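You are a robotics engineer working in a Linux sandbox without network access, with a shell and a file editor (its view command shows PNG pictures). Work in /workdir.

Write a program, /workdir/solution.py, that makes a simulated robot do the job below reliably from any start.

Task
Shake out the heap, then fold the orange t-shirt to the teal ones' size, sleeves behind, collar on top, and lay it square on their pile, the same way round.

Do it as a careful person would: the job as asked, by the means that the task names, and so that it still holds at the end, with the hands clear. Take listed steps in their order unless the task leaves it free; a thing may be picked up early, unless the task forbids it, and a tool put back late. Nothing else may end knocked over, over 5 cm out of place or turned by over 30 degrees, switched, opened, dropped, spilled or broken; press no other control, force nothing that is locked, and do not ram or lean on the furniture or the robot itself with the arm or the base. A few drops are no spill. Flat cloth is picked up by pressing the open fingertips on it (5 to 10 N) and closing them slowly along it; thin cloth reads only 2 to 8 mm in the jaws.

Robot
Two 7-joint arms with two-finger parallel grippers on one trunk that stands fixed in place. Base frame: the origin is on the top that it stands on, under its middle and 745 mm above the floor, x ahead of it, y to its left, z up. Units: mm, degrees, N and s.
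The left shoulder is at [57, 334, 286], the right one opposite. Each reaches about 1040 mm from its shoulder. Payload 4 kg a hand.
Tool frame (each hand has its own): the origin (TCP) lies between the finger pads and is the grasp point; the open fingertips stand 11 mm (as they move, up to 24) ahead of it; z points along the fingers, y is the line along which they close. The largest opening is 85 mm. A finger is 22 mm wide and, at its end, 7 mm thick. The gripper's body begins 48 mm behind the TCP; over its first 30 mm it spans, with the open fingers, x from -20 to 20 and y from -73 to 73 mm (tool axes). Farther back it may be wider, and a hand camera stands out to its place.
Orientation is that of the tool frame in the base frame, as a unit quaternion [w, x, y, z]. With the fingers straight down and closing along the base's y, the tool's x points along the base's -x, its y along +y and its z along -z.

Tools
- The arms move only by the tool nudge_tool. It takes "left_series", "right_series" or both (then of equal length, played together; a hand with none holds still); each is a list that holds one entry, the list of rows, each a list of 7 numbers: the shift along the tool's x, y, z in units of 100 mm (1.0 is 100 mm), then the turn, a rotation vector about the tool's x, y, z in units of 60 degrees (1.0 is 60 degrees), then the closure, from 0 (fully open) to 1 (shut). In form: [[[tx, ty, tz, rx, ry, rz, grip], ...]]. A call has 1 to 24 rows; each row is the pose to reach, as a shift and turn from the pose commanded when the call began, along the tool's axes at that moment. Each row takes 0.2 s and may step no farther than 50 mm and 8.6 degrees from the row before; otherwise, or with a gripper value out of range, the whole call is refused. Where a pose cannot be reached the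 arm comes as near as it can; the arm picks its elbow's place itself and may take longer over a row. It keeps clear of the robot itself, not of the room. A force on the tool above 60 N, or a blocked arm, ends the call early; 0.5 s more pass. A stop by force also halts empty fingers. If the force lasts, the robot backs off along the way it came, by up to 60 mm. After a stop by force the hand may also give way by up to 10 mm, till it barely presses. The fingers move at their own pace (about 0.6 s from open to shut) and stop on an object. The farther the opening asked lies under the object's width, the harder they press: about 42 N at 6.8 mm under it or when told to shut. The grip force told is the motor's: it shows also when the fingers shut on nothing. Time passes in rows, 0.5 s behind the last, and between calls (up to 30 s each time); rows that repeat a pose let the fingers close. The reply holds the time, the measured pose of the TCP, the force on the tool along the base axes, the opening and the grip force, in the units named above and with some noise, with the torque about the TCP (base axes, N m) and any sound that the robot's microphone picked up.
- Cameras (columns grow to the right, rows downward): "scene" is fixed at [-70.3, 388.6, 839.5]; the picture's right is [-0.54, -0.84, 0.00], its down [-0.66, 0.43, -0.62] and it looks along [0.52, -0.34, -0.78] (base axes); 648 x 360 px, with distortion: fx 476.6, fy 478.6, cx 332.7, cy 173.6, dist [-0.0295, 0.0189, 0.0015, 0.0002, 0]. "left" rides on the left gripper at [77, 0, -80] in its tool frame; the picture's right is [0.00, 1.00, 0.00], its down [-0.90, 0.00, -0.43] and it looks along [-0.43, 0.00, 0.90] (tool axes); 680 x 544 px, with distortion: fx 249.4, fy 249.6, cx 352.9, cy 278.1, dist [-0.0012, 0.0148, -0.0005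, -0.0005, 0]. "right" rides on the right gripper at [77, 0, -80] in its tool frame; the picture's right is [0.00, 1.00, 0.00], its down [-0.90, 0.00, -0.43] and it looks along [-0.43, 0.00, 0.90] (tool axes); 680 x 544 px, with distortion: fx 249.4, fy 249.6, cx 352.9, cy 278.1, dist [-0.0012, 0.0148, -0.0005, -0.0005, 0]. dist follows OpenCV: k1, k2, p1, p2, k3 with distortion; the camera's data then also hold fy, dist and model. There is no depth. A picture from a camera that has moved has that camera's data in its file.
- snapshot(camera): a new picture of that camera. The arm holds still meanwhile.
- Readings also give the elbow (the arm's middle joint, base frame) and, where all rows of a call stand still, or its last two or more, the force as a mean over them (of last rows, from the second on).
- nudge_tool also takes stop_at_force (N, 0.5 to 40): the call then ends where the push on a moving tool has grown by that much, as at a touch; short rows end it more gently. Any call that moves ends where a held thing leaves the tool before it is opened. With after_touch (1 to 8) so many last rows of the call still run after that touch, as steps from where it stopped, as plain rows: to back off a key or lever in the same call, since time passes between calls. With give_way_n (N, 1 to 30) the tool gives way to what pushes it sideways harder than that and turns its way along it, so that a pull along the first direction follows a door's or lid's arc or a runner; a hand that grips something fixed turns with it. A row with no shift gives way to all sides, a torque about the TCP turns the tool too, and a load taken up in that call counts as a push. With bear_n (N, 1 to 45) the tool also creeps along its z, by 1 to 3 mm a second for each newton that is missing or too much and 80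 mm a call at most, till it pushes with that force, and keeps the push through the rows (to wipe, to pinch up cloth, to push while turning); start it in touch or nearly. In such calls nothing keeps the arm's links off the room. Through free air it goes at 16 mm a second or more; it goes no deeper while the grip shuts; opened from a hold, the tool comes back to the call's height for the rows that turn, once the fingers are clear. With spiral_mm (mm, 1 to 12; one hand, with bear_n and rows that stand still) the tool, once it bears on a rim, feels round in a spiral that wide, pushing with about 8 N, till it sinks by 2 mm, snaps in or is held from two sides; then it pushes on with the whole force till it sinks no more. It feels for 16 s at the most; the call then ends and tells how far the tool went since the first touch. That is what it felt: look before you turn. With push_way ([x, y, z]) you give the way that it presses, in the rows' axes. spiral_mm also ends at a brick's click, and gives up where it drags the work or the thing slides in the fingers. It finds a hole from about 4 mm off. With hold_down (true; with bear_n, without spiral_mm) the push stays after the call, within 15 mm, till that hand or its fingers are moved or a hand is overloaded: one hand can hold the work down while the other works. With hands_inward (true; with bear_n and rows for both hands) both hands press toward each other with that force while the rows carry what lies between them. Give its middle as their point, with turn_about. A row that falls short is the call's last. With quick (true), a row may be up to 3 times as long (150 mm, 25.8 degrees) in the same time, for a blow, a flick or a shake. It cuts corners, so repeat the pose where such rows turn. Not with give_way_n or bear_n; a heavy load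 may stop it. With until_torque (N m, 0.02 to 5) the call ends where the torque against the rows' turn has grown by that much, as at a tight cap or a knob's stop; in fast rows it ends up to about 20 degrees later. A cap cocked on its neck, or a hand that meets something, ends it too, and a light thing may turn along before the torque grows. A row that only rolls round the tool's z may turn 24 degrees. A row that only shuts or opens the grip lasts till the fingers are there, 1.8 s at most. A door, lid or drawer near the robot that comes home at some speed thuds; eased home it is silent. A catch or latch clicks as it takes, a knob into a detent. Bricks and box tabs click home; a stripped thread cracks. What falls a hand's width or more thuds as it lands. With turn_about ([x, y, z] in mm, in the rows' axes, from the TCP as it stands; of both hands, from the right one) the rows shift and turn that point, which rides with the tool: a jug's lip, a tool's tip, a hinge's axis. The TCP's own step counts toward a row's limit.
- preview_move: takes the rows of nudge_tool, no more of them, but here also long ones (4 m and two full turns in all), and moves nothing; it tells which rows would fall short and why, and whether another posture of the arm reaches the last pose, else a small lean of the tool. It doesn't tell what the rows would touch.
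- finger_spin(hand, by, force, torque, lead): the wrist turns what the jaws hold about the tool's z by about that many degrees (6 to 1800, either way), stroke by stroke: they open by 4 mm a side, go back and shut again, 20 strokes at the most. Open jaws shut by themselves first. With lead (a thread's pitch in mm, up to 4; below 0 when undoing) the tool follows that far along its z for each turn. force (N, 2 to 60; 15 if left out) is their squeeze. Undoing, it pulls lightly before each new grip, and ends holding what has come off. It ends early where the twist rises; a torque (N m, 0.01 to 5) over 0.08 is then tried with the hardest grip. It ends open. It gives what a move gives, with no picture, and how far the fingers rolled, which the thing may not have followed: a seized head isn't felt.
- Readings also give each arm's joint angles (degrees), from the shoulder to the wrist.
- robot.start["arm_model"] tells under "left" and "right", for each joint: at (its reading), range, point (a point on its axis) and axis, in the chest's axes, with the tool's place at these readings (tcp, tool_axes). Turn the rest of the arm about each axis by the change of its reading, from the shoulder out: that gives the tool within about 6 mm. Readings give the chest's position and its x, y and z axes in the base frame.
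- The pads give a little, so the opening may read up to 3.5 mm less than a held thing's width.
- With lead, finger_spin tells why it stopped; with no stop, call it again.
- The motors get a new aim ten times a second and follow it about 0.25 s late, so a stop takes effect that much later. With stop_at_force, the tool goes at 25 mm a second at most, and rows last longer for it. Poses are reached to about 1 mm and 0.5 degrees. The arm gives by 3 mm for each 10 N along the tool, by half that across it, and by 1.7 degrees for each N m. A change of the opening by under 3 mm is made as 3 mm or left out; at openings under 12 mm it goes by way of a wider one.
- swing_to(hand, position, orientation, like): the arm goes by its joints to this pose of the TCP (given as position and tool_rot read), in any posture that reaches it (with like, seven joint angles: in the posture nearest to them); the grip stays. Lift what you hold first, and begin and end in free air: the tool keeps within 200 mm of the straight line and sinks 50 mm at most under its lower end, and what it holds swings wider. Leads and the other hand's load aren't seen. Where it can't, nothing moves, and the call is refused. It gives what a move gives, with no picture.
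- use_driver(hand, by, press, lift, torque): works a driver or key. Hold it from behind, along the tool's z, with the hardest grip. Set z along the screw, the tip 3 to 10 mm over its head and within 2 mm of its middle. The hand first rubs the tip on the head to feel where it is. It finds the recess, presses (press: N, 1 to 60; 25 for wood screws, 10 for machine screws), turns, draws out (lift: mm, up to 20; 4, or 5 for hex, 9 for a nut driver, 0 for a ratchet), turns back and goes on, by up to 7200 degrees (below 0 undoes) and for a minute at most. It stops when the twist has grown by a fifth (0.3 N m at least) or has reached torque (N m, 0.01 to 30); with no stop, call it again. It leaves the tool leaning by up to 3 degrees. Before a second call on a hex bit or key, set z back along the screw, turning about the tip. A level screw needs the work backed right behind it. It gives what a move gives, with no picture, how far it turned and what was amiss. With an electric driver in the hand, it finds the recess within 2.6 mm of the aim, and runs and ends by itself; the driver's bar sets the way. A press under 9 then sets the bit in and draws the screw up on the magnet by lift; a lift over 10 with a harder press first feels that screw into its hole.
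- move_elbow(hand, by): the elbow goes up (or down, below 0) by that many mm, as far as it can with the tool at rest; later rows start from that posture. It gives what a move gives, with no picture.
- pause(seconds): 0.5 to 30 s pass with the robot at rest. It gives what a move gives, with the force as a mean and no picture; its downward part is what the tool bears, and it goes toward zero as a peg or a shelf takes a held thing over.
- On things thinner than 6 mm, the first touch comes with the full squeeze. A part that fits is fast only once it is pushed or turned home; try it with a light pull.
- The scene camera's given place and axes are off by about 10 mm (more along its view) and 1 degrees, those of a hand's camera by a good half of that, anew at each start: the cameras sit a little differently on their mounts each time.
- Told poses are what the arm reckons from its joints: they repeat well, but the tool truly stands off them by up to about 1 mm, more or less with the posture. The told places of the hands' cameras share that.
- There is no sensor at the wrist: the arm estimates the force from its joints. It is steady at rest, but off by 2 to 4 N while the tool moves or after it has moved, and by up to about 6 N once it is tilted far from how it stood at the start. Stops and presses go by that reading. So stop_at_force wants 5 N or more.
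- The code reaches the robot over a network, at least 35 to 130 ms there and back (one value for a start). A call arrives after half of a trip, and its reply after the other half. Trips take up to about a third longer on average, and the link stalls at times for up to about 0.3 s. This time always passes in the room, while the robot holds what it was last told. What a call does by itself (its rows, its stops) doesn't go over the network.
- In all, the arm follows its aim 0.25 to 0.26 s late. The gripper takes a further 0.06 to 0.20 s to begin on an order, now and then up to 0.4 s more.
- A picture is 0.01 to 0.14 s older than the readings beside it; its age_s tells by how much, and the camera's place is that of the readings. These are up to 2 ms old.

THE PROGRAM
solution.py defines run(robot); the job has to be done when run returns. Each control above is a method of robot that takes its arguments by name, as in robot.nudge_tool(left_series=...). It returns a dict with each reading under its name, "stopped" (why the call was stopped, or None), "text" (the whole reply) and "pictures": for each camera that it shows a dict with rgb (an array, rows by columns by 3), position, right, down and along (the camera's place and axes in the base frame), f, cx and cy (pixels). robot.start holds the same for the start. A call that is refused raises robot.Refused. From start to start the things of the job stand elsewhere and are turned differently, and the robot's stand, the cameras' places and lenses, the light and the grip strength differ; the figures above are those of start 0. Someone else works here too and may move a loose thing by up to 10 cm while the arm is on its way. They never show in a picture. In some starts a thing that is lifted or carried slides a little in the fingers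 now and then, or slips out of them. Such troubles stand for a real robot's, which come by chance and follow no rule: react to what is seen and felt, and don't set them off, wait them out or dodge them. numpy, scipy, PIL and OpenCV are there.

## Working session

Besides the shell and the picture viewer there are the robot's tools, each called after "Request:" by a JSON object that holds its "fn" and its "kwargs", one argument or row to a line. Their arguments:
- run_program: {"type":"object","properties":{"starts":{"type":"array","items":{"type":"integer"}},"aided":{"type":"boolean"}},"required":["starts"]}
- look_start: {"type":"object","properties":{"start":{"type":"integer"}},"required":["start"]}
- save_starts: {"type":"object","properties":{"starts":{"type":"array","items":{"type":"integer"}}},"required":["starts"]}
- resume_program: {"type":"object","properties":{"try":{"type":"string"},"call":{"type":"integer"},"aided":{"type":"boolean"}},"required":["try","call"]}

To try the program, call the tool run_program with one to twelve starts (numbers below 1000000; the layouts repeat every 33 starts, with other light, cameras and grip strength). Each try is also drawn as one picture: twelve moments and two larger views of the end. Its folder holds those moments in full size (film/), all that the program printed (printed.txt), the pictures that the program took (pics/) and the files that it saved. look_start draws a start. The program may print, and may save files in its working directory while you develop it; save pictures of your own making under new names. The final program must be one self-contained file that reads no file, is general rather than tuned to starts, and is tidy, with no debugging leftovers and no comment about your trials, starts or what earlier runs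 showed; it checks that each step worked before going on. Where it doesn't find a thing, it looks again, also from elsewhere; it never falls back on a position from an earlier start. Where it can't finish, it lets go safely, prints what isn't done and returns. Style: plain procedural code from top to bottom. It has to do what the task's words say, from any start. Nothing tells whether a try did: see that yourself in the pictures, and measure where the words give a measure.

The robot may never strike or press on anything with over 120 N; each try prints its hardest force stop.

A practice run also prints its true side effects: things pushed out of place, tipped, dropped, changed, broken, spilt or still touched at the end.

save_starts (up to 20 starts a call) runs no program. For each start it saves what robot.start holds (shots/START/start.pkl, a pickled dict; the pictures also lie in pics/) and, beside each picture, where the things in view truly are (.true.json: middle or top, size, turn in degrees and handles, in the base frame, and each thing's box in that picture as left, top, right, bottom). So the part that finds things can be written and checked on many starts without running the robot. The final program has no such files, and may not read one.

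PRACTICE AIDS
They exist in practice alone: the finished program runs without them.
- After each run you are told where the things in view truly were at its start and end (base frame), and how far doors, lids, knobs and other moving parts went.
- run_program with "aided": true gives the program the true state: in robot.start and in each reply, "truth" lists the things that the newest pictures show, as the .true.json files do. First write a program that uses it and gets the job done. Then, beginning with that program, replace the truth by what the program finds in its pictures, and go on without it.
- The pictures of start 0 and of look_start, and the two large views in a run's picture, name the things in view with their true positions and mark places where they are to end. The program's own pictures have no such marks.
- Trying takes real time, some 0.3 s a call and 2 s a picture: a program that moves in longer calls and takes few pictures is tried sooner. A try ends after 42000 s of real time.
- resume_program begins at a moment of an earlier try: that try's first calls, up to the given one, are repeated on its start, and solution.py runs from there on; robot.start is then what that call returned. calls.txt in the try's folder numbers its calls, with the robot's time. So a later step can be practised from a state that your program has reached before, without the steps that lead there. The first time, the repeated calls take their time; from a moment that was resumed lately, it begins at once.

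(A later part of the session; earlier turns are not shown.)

```bash
cd /workdir; ls runs | head -80; cat dev/c1.py; cat dev/c6.py
```

```text
004_start1
005_start1
006_start21
006_start28
006_start29
006_start8
007_start8
008_start21
008_start28
008_start29
008_start8
009_start1
009_start13
009_start14
009_start16
009_start19
009_start21
009_start24
009_start28
009_start29
009_start30
009_start6
009_start8
010_start0
010_start10
010_start13
010_start15
010_start18
010_start2
010_start20
010_start21
010_start22
010_start27
010_start32
010_start8
011_start66
011_start67
011_start68
011_start72
011_start74
011_start76
011_start77
011_start79
011_start80
011_start82
011_start85
011_start87
012_start101
012_start107
012_start109
012_start112
012_start114
012_start116
012_start117
012_start119
012_start120
012_start121
012_start131
012_start99
013_start132
013_start134
013_start135
013_start136
013_start137
013_start139
013_start143
013_start147
013_start149
013_start154
013_start155
013_start157
014_start165
014_start167
014_start168
014_start169
014_start170
014_start172
014_start176
014_start180
014_start182
# usage: RUN [starts] ; measures the end state of CLEAN runs from their pictures -> pics/v.png
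exec(open('/workdir/dev/u.py').read())
run=sys.argv[1]; ims=[]
for d in [rd(run,s) for s in sys.argv[2:]] or sorted(glob.glob(f'/workdir/runs/{run}_start*')):
    s=d.split('start')[1]; cams(d,True); fs=sorted(glob.glob(d+'/pics/*t.png')); top=S['top']; S['shirt']={}
    P=find_pile(calibrated(raw(fs[8])),top); V=[calibrated(raw(f)) for f in fs[-16:]]; pile=best=None; n=0
    for v in V:
        if v['place'][2]<300: continue
        if v['teal'].sum()>12000 and best is None:
            f=find_pile(v,top)
            if np.abs(f['half']-P['half']).max()<5: pile=dict(P,centre=f['centre'],way=P['way']+wrap(2*(f['way']-P['way']))/2); continue
        if pile and v['orange'].sum()>9000:
            e=outline(v,v['orange'],top+18)
            if length(e.mean(0)-pile['centre'])<30 and v['place'][2]<424: best=v,e; n+=1
    if not best: print(s,'NOT ON PILE',open(d+'/printed.txt').read()[-200:]); continue
    S['pile']=pile; S['shirt']=sh=dict(pic=best[0],edge=best[1],way=pile['way'],z=top+18); c,w,t,h=band(); b=overhang().T.round().astype(int)
    col=-find_collar(local(sh['edge'],pile['centre'],pile['way']+180))[0][1]
    print(s,'views',n,'size %.0fx%.0f'%(t,np.ptp(local(sh['edge'],c,w)[:,1])),h.sum(0)[::2].round().astype(int).tolist(),'beyond',b.ravel().tolist(),'ang %.1f collar %.0f'%(wrap(w-pile['way']),col),collar_shows())
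    ims.append(tile(dict(best[0],shirt=sh,pile=pile),s,260))
save(ims,6)
# usage: RUN px starts ; all top views of the orange shirt in CLEAN runs -> pics/v.png (one row per start)
exec(open('/workdir/dev/u.py').read())
run=sys.argv[1]; px=int(sys.argv[2]); rows=[]
for s in sys.argv[3:]:
    d=rd(run,s); cams(d,True); fs=sorted(glob.glob(d+'/pics/*t.png')); top=S['top']; S['shirt']={}
    way=L[str(int(s)%33)]['a']*0.6; ims=[]; last_=None
    for f in fs[9:]:
        if json.load(open(f[:-3]+'json'))['position'][2]<330: continue
        v=calibrated(raw(f))
        if v['orange'].sum()<9000: continue
        e=outline(v,v['orange'],8); c,w,h=rectangle(e)
        if abs(length(c-v['place'][:2]))>170 or last_ is not None and abs(area(e)/last_[0]-1)<.04 and length(c-last_[1])<15: continue
        last_=area(e),c
        w=way+(w-way+45)%90-45; hh=max(h.max()+15,150)
        ims.append(cv2.resize(show(v,c,w,hh,hh,8,txt=s+' '+f[-14:-9].strip('/_l'),cell=2*hh/px),(px,px)))
    rows.append(ims[-8:])
n=max(map(len,rows)); save([i for r in rows for i in r+[np.zeros((px,px,3),np.uint8)]*(n-len(r))],n)
```

```bash
cd /workdir; python3 dev/c1.py 034 2>&1 | tail -15; cat dev/u.py; ls runs/034_start433; ls runs/034_start433/film
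```

```text
429 views 3 size 235x201 [185, 193, 175, 171, 164] beyond [-2, -2, 1, 16] ang 7.2 collar 14 False
430 views 1 size 223x188 [175, 188, 181, 177, 177] beyond [-9, 2, -7, 10] ang 1.7 collar -12 True
431 views 2 size 219x194 [182, 191, 182, 181, 177] beyond [-3, 1, 0, 5] ang 3.9 collar 4 True
432 views 1 size 223x186 [179, 184, 178, 176, 175] beyond [-8, 1, -4, 2] ang 0.3 collar 6 True
433 views 3 size 234x218 [172, 203, 186, 183, 188] beyond [0, 2, 4, 23] ang -1.2 collar 22 True
434 views 2 size 226x189 [175, 188, 184, 172, 166] beyond [-1, -4, 0, 2] ang -0.1 collar 4 True
435 views 2 size 229x192 [181, 188, 187, 182, 179] beyond [-9, 8, 4, 0] ang -0.4 collar 10 True
436 views 2 size 223x186 [162, 183, 182, 179, 168] beyond [-6, 1, 6, -6] ang 0.4 collar -8 True
437 views 1 size 231x200 [191, 199, 192, 185, 184] beyond [-4, 7, 1, 10] ang 2.5 collar 2 True
438 views 3 size 225x191 [178, 188, 183, 183, 180] beyond [-6, 2, -5, 11] ang 2.1 collar -8 True
439 views 1 size 231x200 [162, 197, 193, 193, 184] beyond [1, 1, 10, 1] ang 1.3 collar -18 True
440 views 1 size 231x188 [165, 179, 182, 180, 176] beyond [-7, 7, -2, 2] ang 0.4 collar 4 True
exec(open('/workdir/dev/env.py').read())
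import pickle
def rd(run,s): return glob.glob(f'/workdir/runs/{run}_start{s}*')[0]
_C={}
def raw(f): return picture(int('right' in f.split('/')[-1]),loadpic(f))
def cams(d,mounts=False):
    if (d,mounts) not in _C:
        v=[raw(f) for f in sorted(glob.glob(d+'/pics/*t.png'))[:9]]; _C[d,mounts]=c=dict(wood=[wood_tint([p for p in v[:8] if p['hand']==k]) for k in (0,1)],mounts=np.zeros((2,6))); S.update(c)
        if mounts: c['mounts'],c['top']=find_mounts([calibrated(p) for p in v])
    S.update(_C[d,mounts])
def load(f):
    p=pickle.load(open(f,'rb')); p.update(colours(p['rgb']),shown=ndimage.binary_erosion(p['rgb'].any(-1),iterations=3)); return p
def keeps(run,s): return sorted(glob.glob(rd(run,s)+'/keep*.pkl'))
def last(run,s,tag):
    fs=[f for f in keeps(run,s) if pickle.load(open(f,'rb'))['tag']==tag]
    return load(fs[-1]) if fs else None
def tile(p,txt,px=260):
    sh,pl=p['shirt'],p['pile']; on=sh['z']>30; w=pl['way'] if on else sh['way']; q=local(sh['edge'],0,w)
    c=pl['centre'] if on else (q.max(0)+q.min(0))/2@axes(w); h=160 if on else max(np.ptp(q,axis=0).max()/2+20,150)
    box=pl['centre']+(pl['half']+4)*np.array([(1,1),(1,-1),(-1,-1),(-1,1)])@axes(pl['way'])
    return cv2.resize(show(p,c,w,h,h,sh['z'],lines=[box],txt=txt,cell=2*h/px),(px,px))
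calls.txt
film
film.png
pics
printed.txt
solution.py
00_0s.png
01_33s.png
02_62s.png
03_78s.png
04_102s.png
05_123s.png
06_142s.png
07_168s.png
08_198s.png
09_233s.png
10_276s.png
11_321s.png
```

View /workdir/pics/v.png

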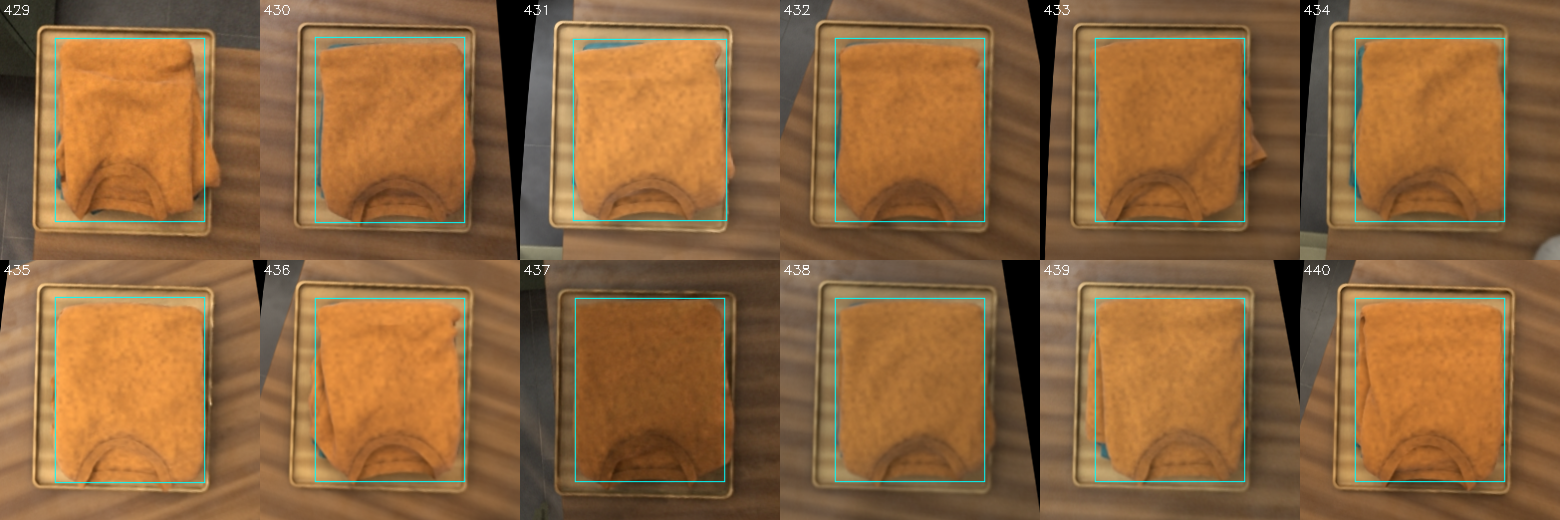

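```bash
cd /workdir; python3 dev/c6.py 034 230 429 433 436 432 2>&1 | tail -5; cat runs/034_start433/printed.txt; cat runs/034_start429/printed.txt
```

```text
Not done: the shirt does not quite match the others' size and edges.
Not done: the collar is not seen in the middle on top.
```

View /workdir/pics/v.png

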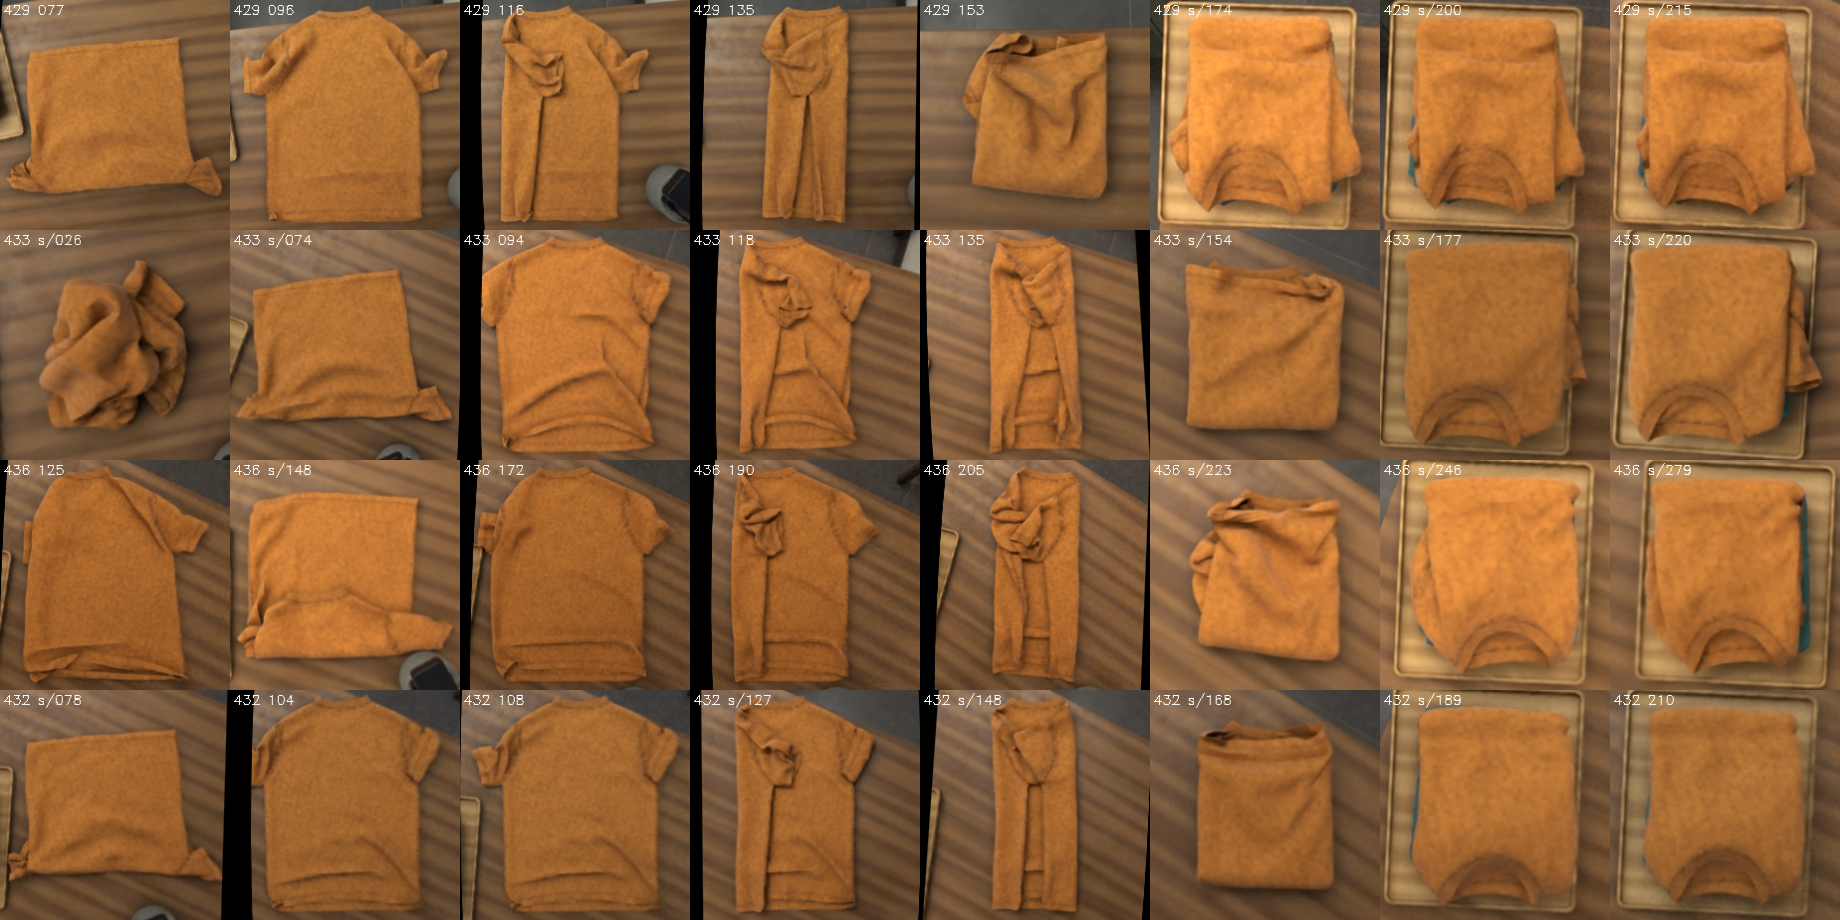

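```bash
cd /workdir; cmp solution.py runs/034_start433/solution.py && echo same
```

```text
same
```

Request:
{"fn": "run_program", "kwargs": {
  "starts": [441,442,443,444,445,446,447,448,449,450,451,452]
}}

```text
start 441: the program ran to its end; ended at 276 s after 163 calls; force stops 0; side effects: none; picture: runs/036_start441/film.png
truly, at the start (base frame, mm): orange t-shirt middle [245.0, -120.0, 31.0], its own corners (two of the hem, then the upper outer ends) [[279.0, -123.0, 8.0], [258.0, -106.0, 1.0], [226.0, -18.0, 1.0], [229.0, -223.0, 2.0]], the middle of its top edge [198.0, -118.0, 2.0], 21% lying open; balcony door left sash middle [211.0, -741.0, 362.0], slid to 0.0 (shut 0.0, open 600.0); folded teal t-shirt middle [307.0, 165.0, 36.0], turned 105.0 degrees; folded teal t-shirt middle [304.0, 167.0, 15.0], turned 102.0 degrees; linen tray middle [307.0, 170.0, 6.0], turned 104.0 degrees
truly, at the end (base frame, mm): orange t-shirt middle [315.0, 166.0, 61.0], its own corners (two of the hem, then the upper outer ends) [[239.0, 74.0, 52.0], [214.0, 190.0, 51.0], [283.0, 129.0, 68.0], [279.0, 188.0, 56.0]], the middle of its top edge [202.0, 140.0, 48.0], 29% lying open; folded teal t-shirt middle [305.0, 164.0, 36.0], turned 105.0 degrees; folded teal t-shirt middle [303.0, 166.0, 15.0], turned 102.0 degrees; linen tray middle [305.0, 169.0, 6.0], turned 104.0 degrees
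truly, parts that move: balcony door left sash slides from 0 (shut) to 600 (open) mm: 0 at the start, 0 to 0 on the way, 0 at the end

start 442: the program ran to its end; ended at 225 s after 128 calls; force stops 0; side effects: none; picture: runs/036_start442/film.png
truly, at the start (base frame, mm): orange t-shirt middle [385.0, 89.0, 31.0], its own corners (two of the hem, then the upper outer ends) [[409.0, 112.0, 8.0], [383.0, 108.0, 1.0], [296.0, 144.0, 1.0], [450.0, 9.0, 2.0]], the middle of its top edge [352.0, 56.0, 2.0], 21% lying open; folded teal t-shirt middle [360.0, 404.0, 36.0], turned 70.0 degrees; folded teal t-shirt middle [365.0, 409.0, 15.0], turned 67.0 degrees; linen tray middle [363.0, 409.0, 6.0], turned 68.0 degrees
truly, at the end (base frame, mm): orange t-shirt middle [375.0, 398.0, 65.0], its own corners (two of the hem, then the upper outer ends) [[301.0, 377.0, 48.0], [316.0, 458.0, 52.0], [362.0, 378.0, 68.0], [358.0, 361.0, 57.0]], the middle of its top edge [259.0, 434.0, 48.0], 25% lying open; folded teal t-shirt middle [360.0, 404.0, 36.0], turned 70.0 degrees; folded teal t-shirt middle [365.0, 409.0, 15.0], turned 67.0 degrees; linen tray middle [363.0, 409.0, 6.0], turned 68.0 degrees; balcony door left sash middle [261.0, -541.0, 362.0], slid to 0.0 (shut 0.0, open 600.0)
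truly, parts that move: balcony door left sash slides from 0 (shut) to 600 (open) mm: 0 at the start, 0 to 0 on the way, 0 at the end

start 443: the program ran to its end; ended at 247 s after 145 calls; force stops 0; side effects: none; picture: runs/036_start443/film.png
truly, at the start (base frame, mm): orange t-shirt middle [360.0, -17.0, 31.0], its own corners (two of the hem, then the upper outer ends) [[390.0, -2.0, 8.0], [363.0, 1.0, 1.0], [290.0, 59.0, 1.0], [402.0, -112.0, 2.0]], the middle of its top edge [319.0, -41.0, 2.0], 21% lying open; folded teal t-shirt middle [436.0, 309.0, 36.0], turned 96.0 degrees; folded teal t-shirt middle [434.0, 314.0, 15.0], turned 94.0 degrees; linen tray middle [437.0, 314.0, 6.0], turned 95.0 degrees; balcony door left sash middle [262.0, -591.0, 362.0], slid to 0.0 (shut 0.0, open 600.0)
truly, at the end (base frame, mm): orange t-shirt middle [448.0, 311.0, 63.0], its own corners (two of the hem, then the upper outer ends) [[371.0, 241.0, 48.0], [343.0, 349.0, 57.0], [453.0, 317.0, 68.0], [432.0, 319.0, 51.0]], the middle of its top edge [336.0, 291.0, 48.0], 26% lying open; folded teal t-shirt middle [436.0, 309.0, 36.0], turned 96.0 degrees; folded teal t-shirt middle [434.0, 314.0, 15.0], turned 94.0 degrees; linen tray middle [437.0, 314.0, 6.0], turned 95.0 degrees
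truly, parts that move: balcony door left sash slides from 0 (shut) to 600 (open) mm: 0 at the start, 0 to 0 on the way, 0 at the end

start 444: the program ran to its end; ended at 308 s after 184 calls; force stops 0; side effects: none; picture: runs/036_start444/film.png
truly, at the start (base frame, mm): orange t-shirt middle [202.0, -194.0, 31.0], its own corners (two of the hem, then the upper outer ends) [[230.0, -214.0, 8.0], [221.0, -189.0, 1.0], [240.0, -98.0, 1.0], [135.0, -273.0, 2.0]], the middle of its top edge [163.0, -168.0, 2.0], 21% lying open; folded teal t-shirt middle [385.0, 0.0, 36.0], turned 26.0 degrees; folded teal t-shirt middle [392.0, 1.0, 15.0], turned 24.0 degrees; linen tray middle [390.0, 2.0, 6.0], turned 25.0 degrees
truly, at the end (base frame, mm): orange t-shirt middle [392.0, -14.0, 62.0], its own corners (two of the hem, then the upper outer ends) [[317.0, 42.0, 49.0], [392.0, 74.0, 60.0], [357.0, -16.0, 57.0], [420.0, -12.0, 52.0]], the middle of its top edge [335.0, 88.0, 51.0], 25% lying open; folded teal t-shirt middle [382.0, 4.0, 36.0], turned 26.0 degrees; folded teal t-shirt middle [390.0, 4.0, 15.0], turned 23.0 degrees; linen tray middle [387.0, 5.0, 6.0], turned 25.0 degrees
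shake_out: the orange cloth seems to have moved.

start 445: the program ran to its end; ended at 230 s after 129 calls; force stops 0; side effects: none; picture: runs/036_start445/film.png
truly, at the start (base frame, mm): orange t-shirt middle [283.0, -30.0, 31.0], its own corners (two of the hem, then the upper outer ends) [[313.0, -14.0, 8.0], [286.0, -11.0, 1.0], [213.0, 48.0, 1.0], [324.0, -125.0, 2.0]], the middle of its top edge [242.0, -53.0, 2.0], 21% lying open; folded teal t-shirt middle [317.0, 281.0, 36.0], turned 90.0 degrees; folded teal t-shirt middle [318.0, 290.0, 15.0], turned 87.0 degrees; linen tray middle [318.0, 286.0, 6.0], turned 89.0 degrees; balcony door left sash middle [212.0, -641.0, 362.0], slid to 0.0 (shut 0.0, open 600.0)
truly, at the end (base frame, mm): orange t-shirt middle [328.0, 282.0, 62.0], its own corners (two of the hem, then the upper outer ends) [[246.0, 216.0, 48.0], [255.0, 342.0, 48.0], [327.0, 286.0, 76.0], [324.0, 288.0, 63.0]], the middle of its top edge [207.0, 265.0, 48.0], 27% lying open; folded teal t-shirt middle [317.0, 281.0, 36.0], turned 90.0 degrees; folded teal t-shirt middle [318.0, 290.0, 15.0], turned 87.0 degrees; linen tray middle [318.0, 286.0, 6.0], turned 89.0 degrees
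truly, parts that move: balcony door left sash slides from 0 (shut) to 600 (open) mm: 0 at the start, 0 to 0 on the way, 0 at the end

start 446: the program ran to its end; ended at 276 s after 172 calls; force stops 0; side effects: none; picture: runs/036_start446/film.png
truly, at the start (base frame, mm): orange t-shirt middle [261.0, -87.0, 31.0], its own corners (two of the hem, then the upper outer ends) [[282.0, -113.0, 8.0], [280.0, -86.0, 1.0], [321.0, -2.0, 1.0], [177.0, -148.0, 2.0]], the middle of its top edge [229.0, -52.0, 2.0], 21% lying open; folded teal t-shirt middle [491.0, 97.0, 36.0], turned 73.0 degrees; folded teal t-shirt middle [498.0, 107.0, 15.0], turned 70.0 degrees; linen tray middle [494.0, 101.0, 6.0], turned 71.0 degrees
truly, at the end (base frame, mm): orange t-shirt middle [499.0, 94.0, 62.0], its own corners (two of the hem, then the upper outer ends) [[411.0, 70.0, 51.0], [439.0, 177.0, 53.0], [473.0, 60.0, 68.0], [486.0, 134.0, 59.0]], the middle of its top edge [385.0, 138.0, 48.0], 29% lying open; folded teal t-shirt middle [488.0, 100.0, 36.0], turned 73.0 degrees; folded teal t-shirt middle [495.0, 109.0, 15.0], turned 71.0 degrees; linen tray middle [491.0, 104.0, 6.0], turned 72.0 degrees

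start 447: the program ran to its end; ended at 254 s after 141 calls; force stops 0; side effects: none; picture: runs/036_start447/film.png
truly, at the start (base frame, mm): orange t-shirt middle [286.0, 80.0, 31.0], its own corners (two of the hem, then the upper outer ends) [[311.0, 103.0, 8.0], [285.0, 99.0, 1.0], [199.0, 138.0, 1.0], [348.0, -2.0, 2.0]], the middle of its top edge [251.0, 48.0, 2.0], 21% lying open; folded teal t-shirt middle [309.0, 351.0, 36.0], turned 119.0 degrees; folded teal t-shirt middle [307.0, 362.0, 15.0], turned 116.0 degrees; linen tray middle [308.0, 356.0, 6.0], turned 118.0 degrees
truly, at the end (base frame, mm): orange t-shirt middle [315.0, 355.0, 61.0], its own corners (two of the hem, then the upper outer ends) [[267.0, 273.0, 66.0], [201.0, 368.0, 57.0], [295.0, 318.0, 56.0], [266.0, 332.0, 54.0]], the middle of its top edge [215.0, 296.0, 48.0], 28% lying open; folded teal t-shirt middle [312.0, 348.0, 36.0], turned 120.0 degrees; folded teal t-shirt middle [307.0, 362.0, 15.0], turned 116.0 degrees; linen tray middle [308.0, 356.0, 6.0], turned 118.0 degrees
truly, parts that move: balcony door left sash slides from 0 (shut) to 600 (open) mm: 0 at the start, 0 to 0 on the way, 0 at the end

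start 448: the program ran to its end; ended at 251 s after 144 calls; force stops 0; side effects: none; picture: runs/036_start448/film.png
truly, at the start (base frame, mm): orange t-shirt middle [358.0, -44.0, 31.0], its own corners (two of the hem, then the upper outer ends) [[391.0, -41.0, 8.0], [368.0, -28.0, 1.0], [322.0, 54.0, 1.0], [359.0, -148.0, 2.0]], the middle of its top edge [311.0, -50.0, 2.0], 21% lying open; folded teal t-shirt middle [369.0, 293.0, 36.0], turned 113.0 degrees; folded teal t-shirt middle [367.0, 301.0, 15.0], turned 110.0 degrees; linen tray middle [368.0, 298.0, 6.0], turned 111.0 degrees
truly, at the end (base frame, mm): orange t-shirt middle [378.0, 296.0, 62.0], its own corners (two of the hem, then the upper outer ends) [[326.0, 209.0, 48.0], [266.0, 357.0, 56.0], [327.0, 256.0, 58.0], [340.0, 288.0, 52.0]], the middle of its top edge [261.0, 251.0, 49.0], 29% lying open; folded teal t-shirt middle [369.0, 293.0, 36.0], turned 113.0 degrees; folded teal t-shirt middle [367.0, 301.0, 15.0], turned 110.0 degrees; linen tray middle [368.0, 298.0, 6.0], turned 111.0 degrees
truly, parts that move: balcony door left sash slides from 0 (shut) to 600 (open) mm: 0 at the start, 0 to 0 on the way, 0 at the end

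start 449: the program ran to its end; ended at 311 s after 179 calls; force stops 0; side effects: none; picture: runs/036_start449/film.png
truly, at the start (base frame, mm): orange t-shirt middle [236.0, 29.0, 31.0], its own corners (two of the hem, then the upper outer ends) [[267.0, 44.0, 8.0], [240.0, 48.0, 1.0], [169.0, 109.0, 1.0], [273.0, -67.0, 2.0]], the middle of its top edge [194.0, 8.0, 2.0], 21% lying open; folded teal t-shirt middle [276.0, 345.0, 36.0], turned 90.0 degrees; folded teal t-shirt middle [277.0, 354.0, 15.0], turned 87.0 degrees; linen tray middle [277.0, 350.0, 6.0], turned 89.0 degrees
truly, at the end (base frame, mm): orange t-shirt middle [291.0, 347.0, 61.0], its own corners (two of the hem, then the upper outer ends) [[179.0, 298.0, 62.0], [194.0, 377.0, 65.0], [273.0, 294.0, 66.0], [296.0, 348.0, 52.0]], the middle of its top edge [175.0, 349.0, 63.0], 25% lying open; folded teal t-shirt middle [276.0, 345.0, 36.0], turned 90.0 degrees; folded teal t-shirt middle [277.0, 354.0, 15.0], turned 87.0 degrees; linen tray middle [277.0, 350.0, 6.0], turned 89.0 degrees
truly, parts that move: balcony door left sash slides from 0 (shut) to 600 (open) mm: 0 at the start, 0 to 0 on the way, 0 at the end
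lay_on_pile: the arms cannot follow the path.

start 450: the program ran to its end; ended at 244 s after 138 calls; force stops 0; side effects: none; picture: runs/036_start450/film.png
truly, at the start (base frame, mm): orange t-shirt middle [456.0, -146.0, 31.0], its own corners (two of the hem, then the upper outer ends) [[490.0, -139.0, 8.0], [465.0, -129.0, 1.0], [410.0, -53.0, 1.0], [470.0, -249.0, 2.0]], the middle of its top edge [411.0, -157.0, 2.0], 21% lying open; folded teal t-shirt middle [546.0, 201.0, 36.0], turned 105.0 degrees; folded teal t-shirt middle [544.0, 203.0, 15.0], turned 103.0 degrees; linen tray middle [546.0, 206.0, 6.0], turned 104.0 degrees; balcony door left sash middle [362.0, -691.0, 362.0], slid to 0.0 (shut 0.0, open 600.0)
truly, at the end (base frame, mm): orange t-shirt middle [550.0, 199.0, 62.0], its own corners (two of the hem, then the upper outer ends) [[489.0, 123.0, 50.0], [445.0, 231.0, 48.0], [529.0, 145.0, 66.0], [497.0, 233.0, 71.0]], the middle of its top edge [436.0, 172.0, 49.0], 27% lying open; folded teal t-shirt middle [546.0, 201.0, 36.0], turned 105.0 degrees; folded teal t-shirt middle [544.0, 203.0, 15.0], turned 103.0 degrees; linen tray middle [546.0, 206.0, 6.0], turned 104.0 degrees
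truly, parts that move: balcony door left sash slides from 0 (shut) to 600 (open) mm: 0 at the start, 0 to 0 on the way, 0 at the end

start 451: the program ran to its end; ended at 293 s after 170 calls; force stops 0; side effects: none; picture: runs/036_start451/film.png
truly, at the start (base frame, mm): orange t-shirt middle [159.0, -158.0, 31.0], its own corners (two of the hem, then the upper outer ends) [[191.0, -168.0, 8.0], [175.0, -147.0, 1.0], [165.0, -54.0, 1.0], [119.0, -254.0, 2.0]], the middle of its top edge [113.0, -145.0, 2.0], 22% lying open; folded teal t-shirt middle [371.0, 1.0, 36.0], turned 40.0 degrees; folded teal t-shirt middle [382.0, 9.0, 15.0], turned 37.0 degrees; linen tray middle [376.0, 3.0, 6.0], turned 39.0 degrees
truly, at the end (base frame, mm): orange t-shirt middle [382.0, -11.0, 63.0], its own corners (two of the hem, then the upper outer ends) [[267.0, 27.0, 56.0], [363.0, 81.0, 50.0], [382.0, -34.0, 58.0], [375.0, 36.0, 65.0]], the middle of its top edge [317.0, 61.0, 53.0], 25% lying open; folded teal t-shirt middle [371.0, 3.0, 36.0], turned 40.0 degrees; folded teal t-shirt middle [382.0, 11.0, 15.0], turned 37.0 degrees; linen tray middle [375.0, 5.0, 6.0], turned 38.0 degrees
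Not done: the shirt does not quite match the others' size and edges.

start 452: the program ran to its end; ended at 285 s after 165 calls; force stops 0; side effects: none; picture: runs/036_start452/film.png
truly, at the start (base frame, mm): orange t-shirt middle [166.0, -194.0, 31.0], its own corners (two of the hem, then the upper outer ends) [[200.0, -195.0, 8.0], [178.0, -179.0, 1.0], [143.0, -93.0, 1.0], [155.0, -297.0, 2.0]], the middle of its top edge [119.0, -194.0, 2.0], 22% lying open; folded teal t-shirt middle [396.0, 33.0, 36.0], turned 51.0 degrees; folded teal t-shirt middle [398.0, 38.0, 15.0], turned 49.0 degrees; linen tray middle [400.0, 37.0, 6.0], turned 50.0 degrees
truly, at the end (base frame, mm): orange t-shirt middle [409.0, 26.0, 63.0], its own corners (two of the hem, then the upper outer ends) [[295.0, 21.0, 48.0], [383.0, 108.0, 56.0], [373.0, -7.0, 76.0], [401.0, 71.0, 64.0]], the middle of its top edge [309.0, 94.0, 48.0], 27% lying open; folded teal t-shirt middle [398.0, 36.0, 36.0], turned 51.0 degrees; folded teal t-shirt middle [400.0, 41.0, 15.0], turned 48.0 degrees; linen tray middle [402.0, 39.0, 6.0], turned 50.0 degrees
```

```bash
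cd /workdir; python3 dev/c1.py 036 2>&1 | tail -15
```

```text
441 views 1 size 224x200 [188, 200, 196, 185, 184] beyond [-7, 2, 4, 9] ang 1.4 collar 4 True
442 views 1 size 222x182 [174, 177, 175, 178, 174] beyond [-6, -3, -9, 4] ang 0.6 collar -6 True
443 views 3 size 227x193 [172, 191, 184, 171, 172] beyond [-5, 2, -1, 6] ang 0.6 collar -8 True
444 views 1 size 223x183 [161, 181, 178, 172, 166] beyond [3, -10, -5, -6] ang 2.0 collar -12 True
445 views 1 size 238x196 [168, 195, 182, 174, 175] beyond [1, 11, -2, 10] ang 3.2 collar -18 True
446 views 1 size 232x195 [171, 189, 189, 188, 187] beyond [-3, 6, 1, 7] ang 1.0 collar 8 True
447 views 2 size 233x197 [193, 195, 186, 182, 184] beyond [-6, 6, 6, 5] ang -1.1 collar -2 True
448 views 3 size 239x209 [181, 207, 198, 191, 178] beyond [-2, 10, 11, 12] ang -1.9 collar 2 True
449 views 1 size 230x182 [175, 179, 178, 172, 164] beyond [-6, 4, 0, -5] ang 0.3 collar 2 True
450 views 2 size 232x197 [182, 197, 182, 176, 172] beyond [-8, 10, -1, 11] ang -0.8 collar -0 True
451 views 1 size 204x207 [198, 206, 199, 188, 179] beyond [-5, -21, 7, 8] ang 1.4 collar -2 True
452 views 1 size 226x194 [173, 193, 184, 182, 179] beyond [-2, 3, -6, 10] ang 4.5 collar -14 True
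```

View /workdir/pics/v.png

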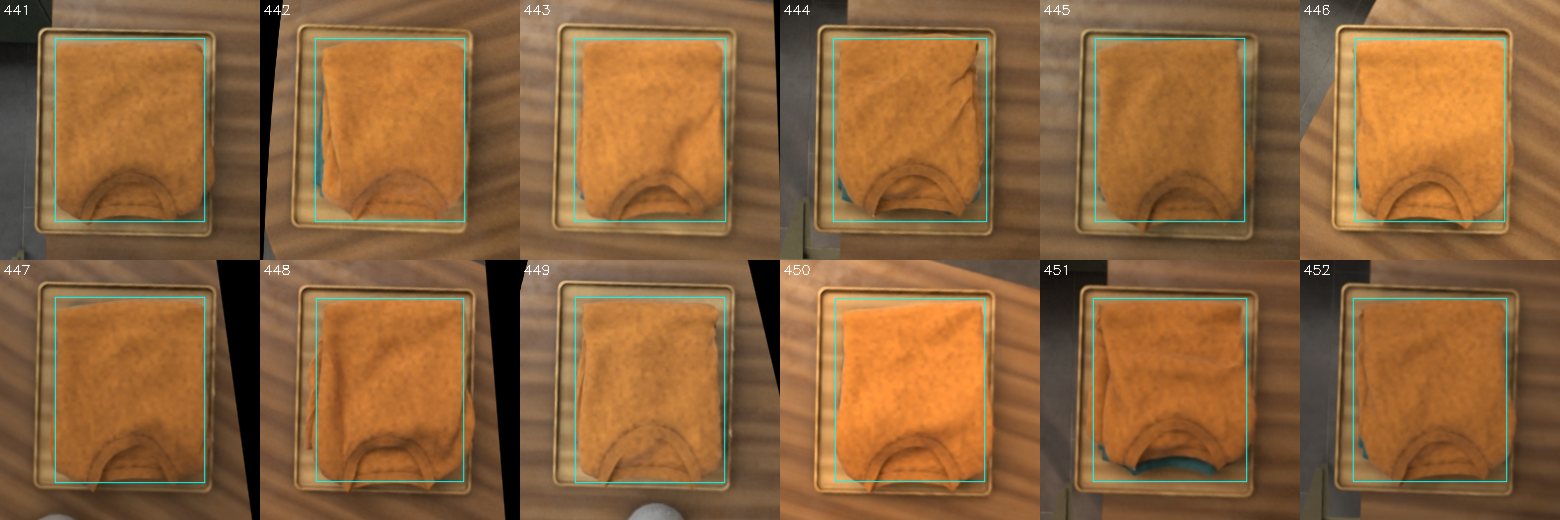

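```bash
cd /workdir; python3 dev/c6.py 036 230 451 448 444 449 2>&1 | tail -5; head -c 600 runs/036_start451/calls.txt; echo; sed -n '118,150p' runs/036_start451/calls.txt | cut -c1-160
```

```text
1 13.9 s swing_to
2 16.5 s swing_to
3 17.2 s nudge_tool
4 17.3 s snapshot
5 17.4 s snapshot
6 19.6 s nudge_tool
7 21.9 s swing_to
8 24.4 s swing_to
9 24.6 s snapshot
10 24.7 s snapshot
11 27.4 s nudge_tool
12 27.4 s snapshot
13 27.5 s snapshot
14 28.9 s nudge_tool
15 29.9 s nudge_tool
16 32.0 s swing_to
17 33.0 s nudge_tool
18 33.0 s snapshot
19 39.0 s nudge_tool
20 40.0 s nudge_tool
21 41.0 s nudge_tool
22 41.1 s snapshot
23 44.8 s nudge_tool
24 45.8 s nudge_tool
25 46.7 s nudge_tool
26 46.8 s preview_move
27 46.9 s snapshot
28 50.5 s nudge_tool
29 54.0 s nudge_tool
30 55.0 s nudge_tool
31 56
118 214.3 s nudge_tool
119 216.9 s swing_to
120 218.5 s nudge_tool
121 221.0 s swing_to
122 221.1 s preview_move
123 221.1 s snapshot
124 221.2 s snapshot
125 225.0 s nudge_tool
126 228.6 s nudge_tool
127 229.5 s nudge_tool
128 231.0 s nudge_tool
129 232.4 s nudge_tool
130 234.1 s nudge_tool
131 235.1 s nudge_tool
132 235.1 s snapshot
133 237.0 s nudge_tool
134 238.7 s nudge_tool
135 240.4 s nudge_tool
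136 240.5 s snapshot
137 242.9 s nudge_tool
138 244.8 s nudge_tool
139 246.8 s swing_to
140 248.4 s nudge_tool
141 250.6 s swing_to
142 250.7 s preview_move
143 250.7 s snapshot
144 250.8 s snapshot
145 254.7 s nudge_tool
146 259.9 s nudge_tool
147 263.3 s nudge_tool
148 265.0 s nudge_tool
149 267.1 s nudge_tool
150 268.9 s nudge_tool
```

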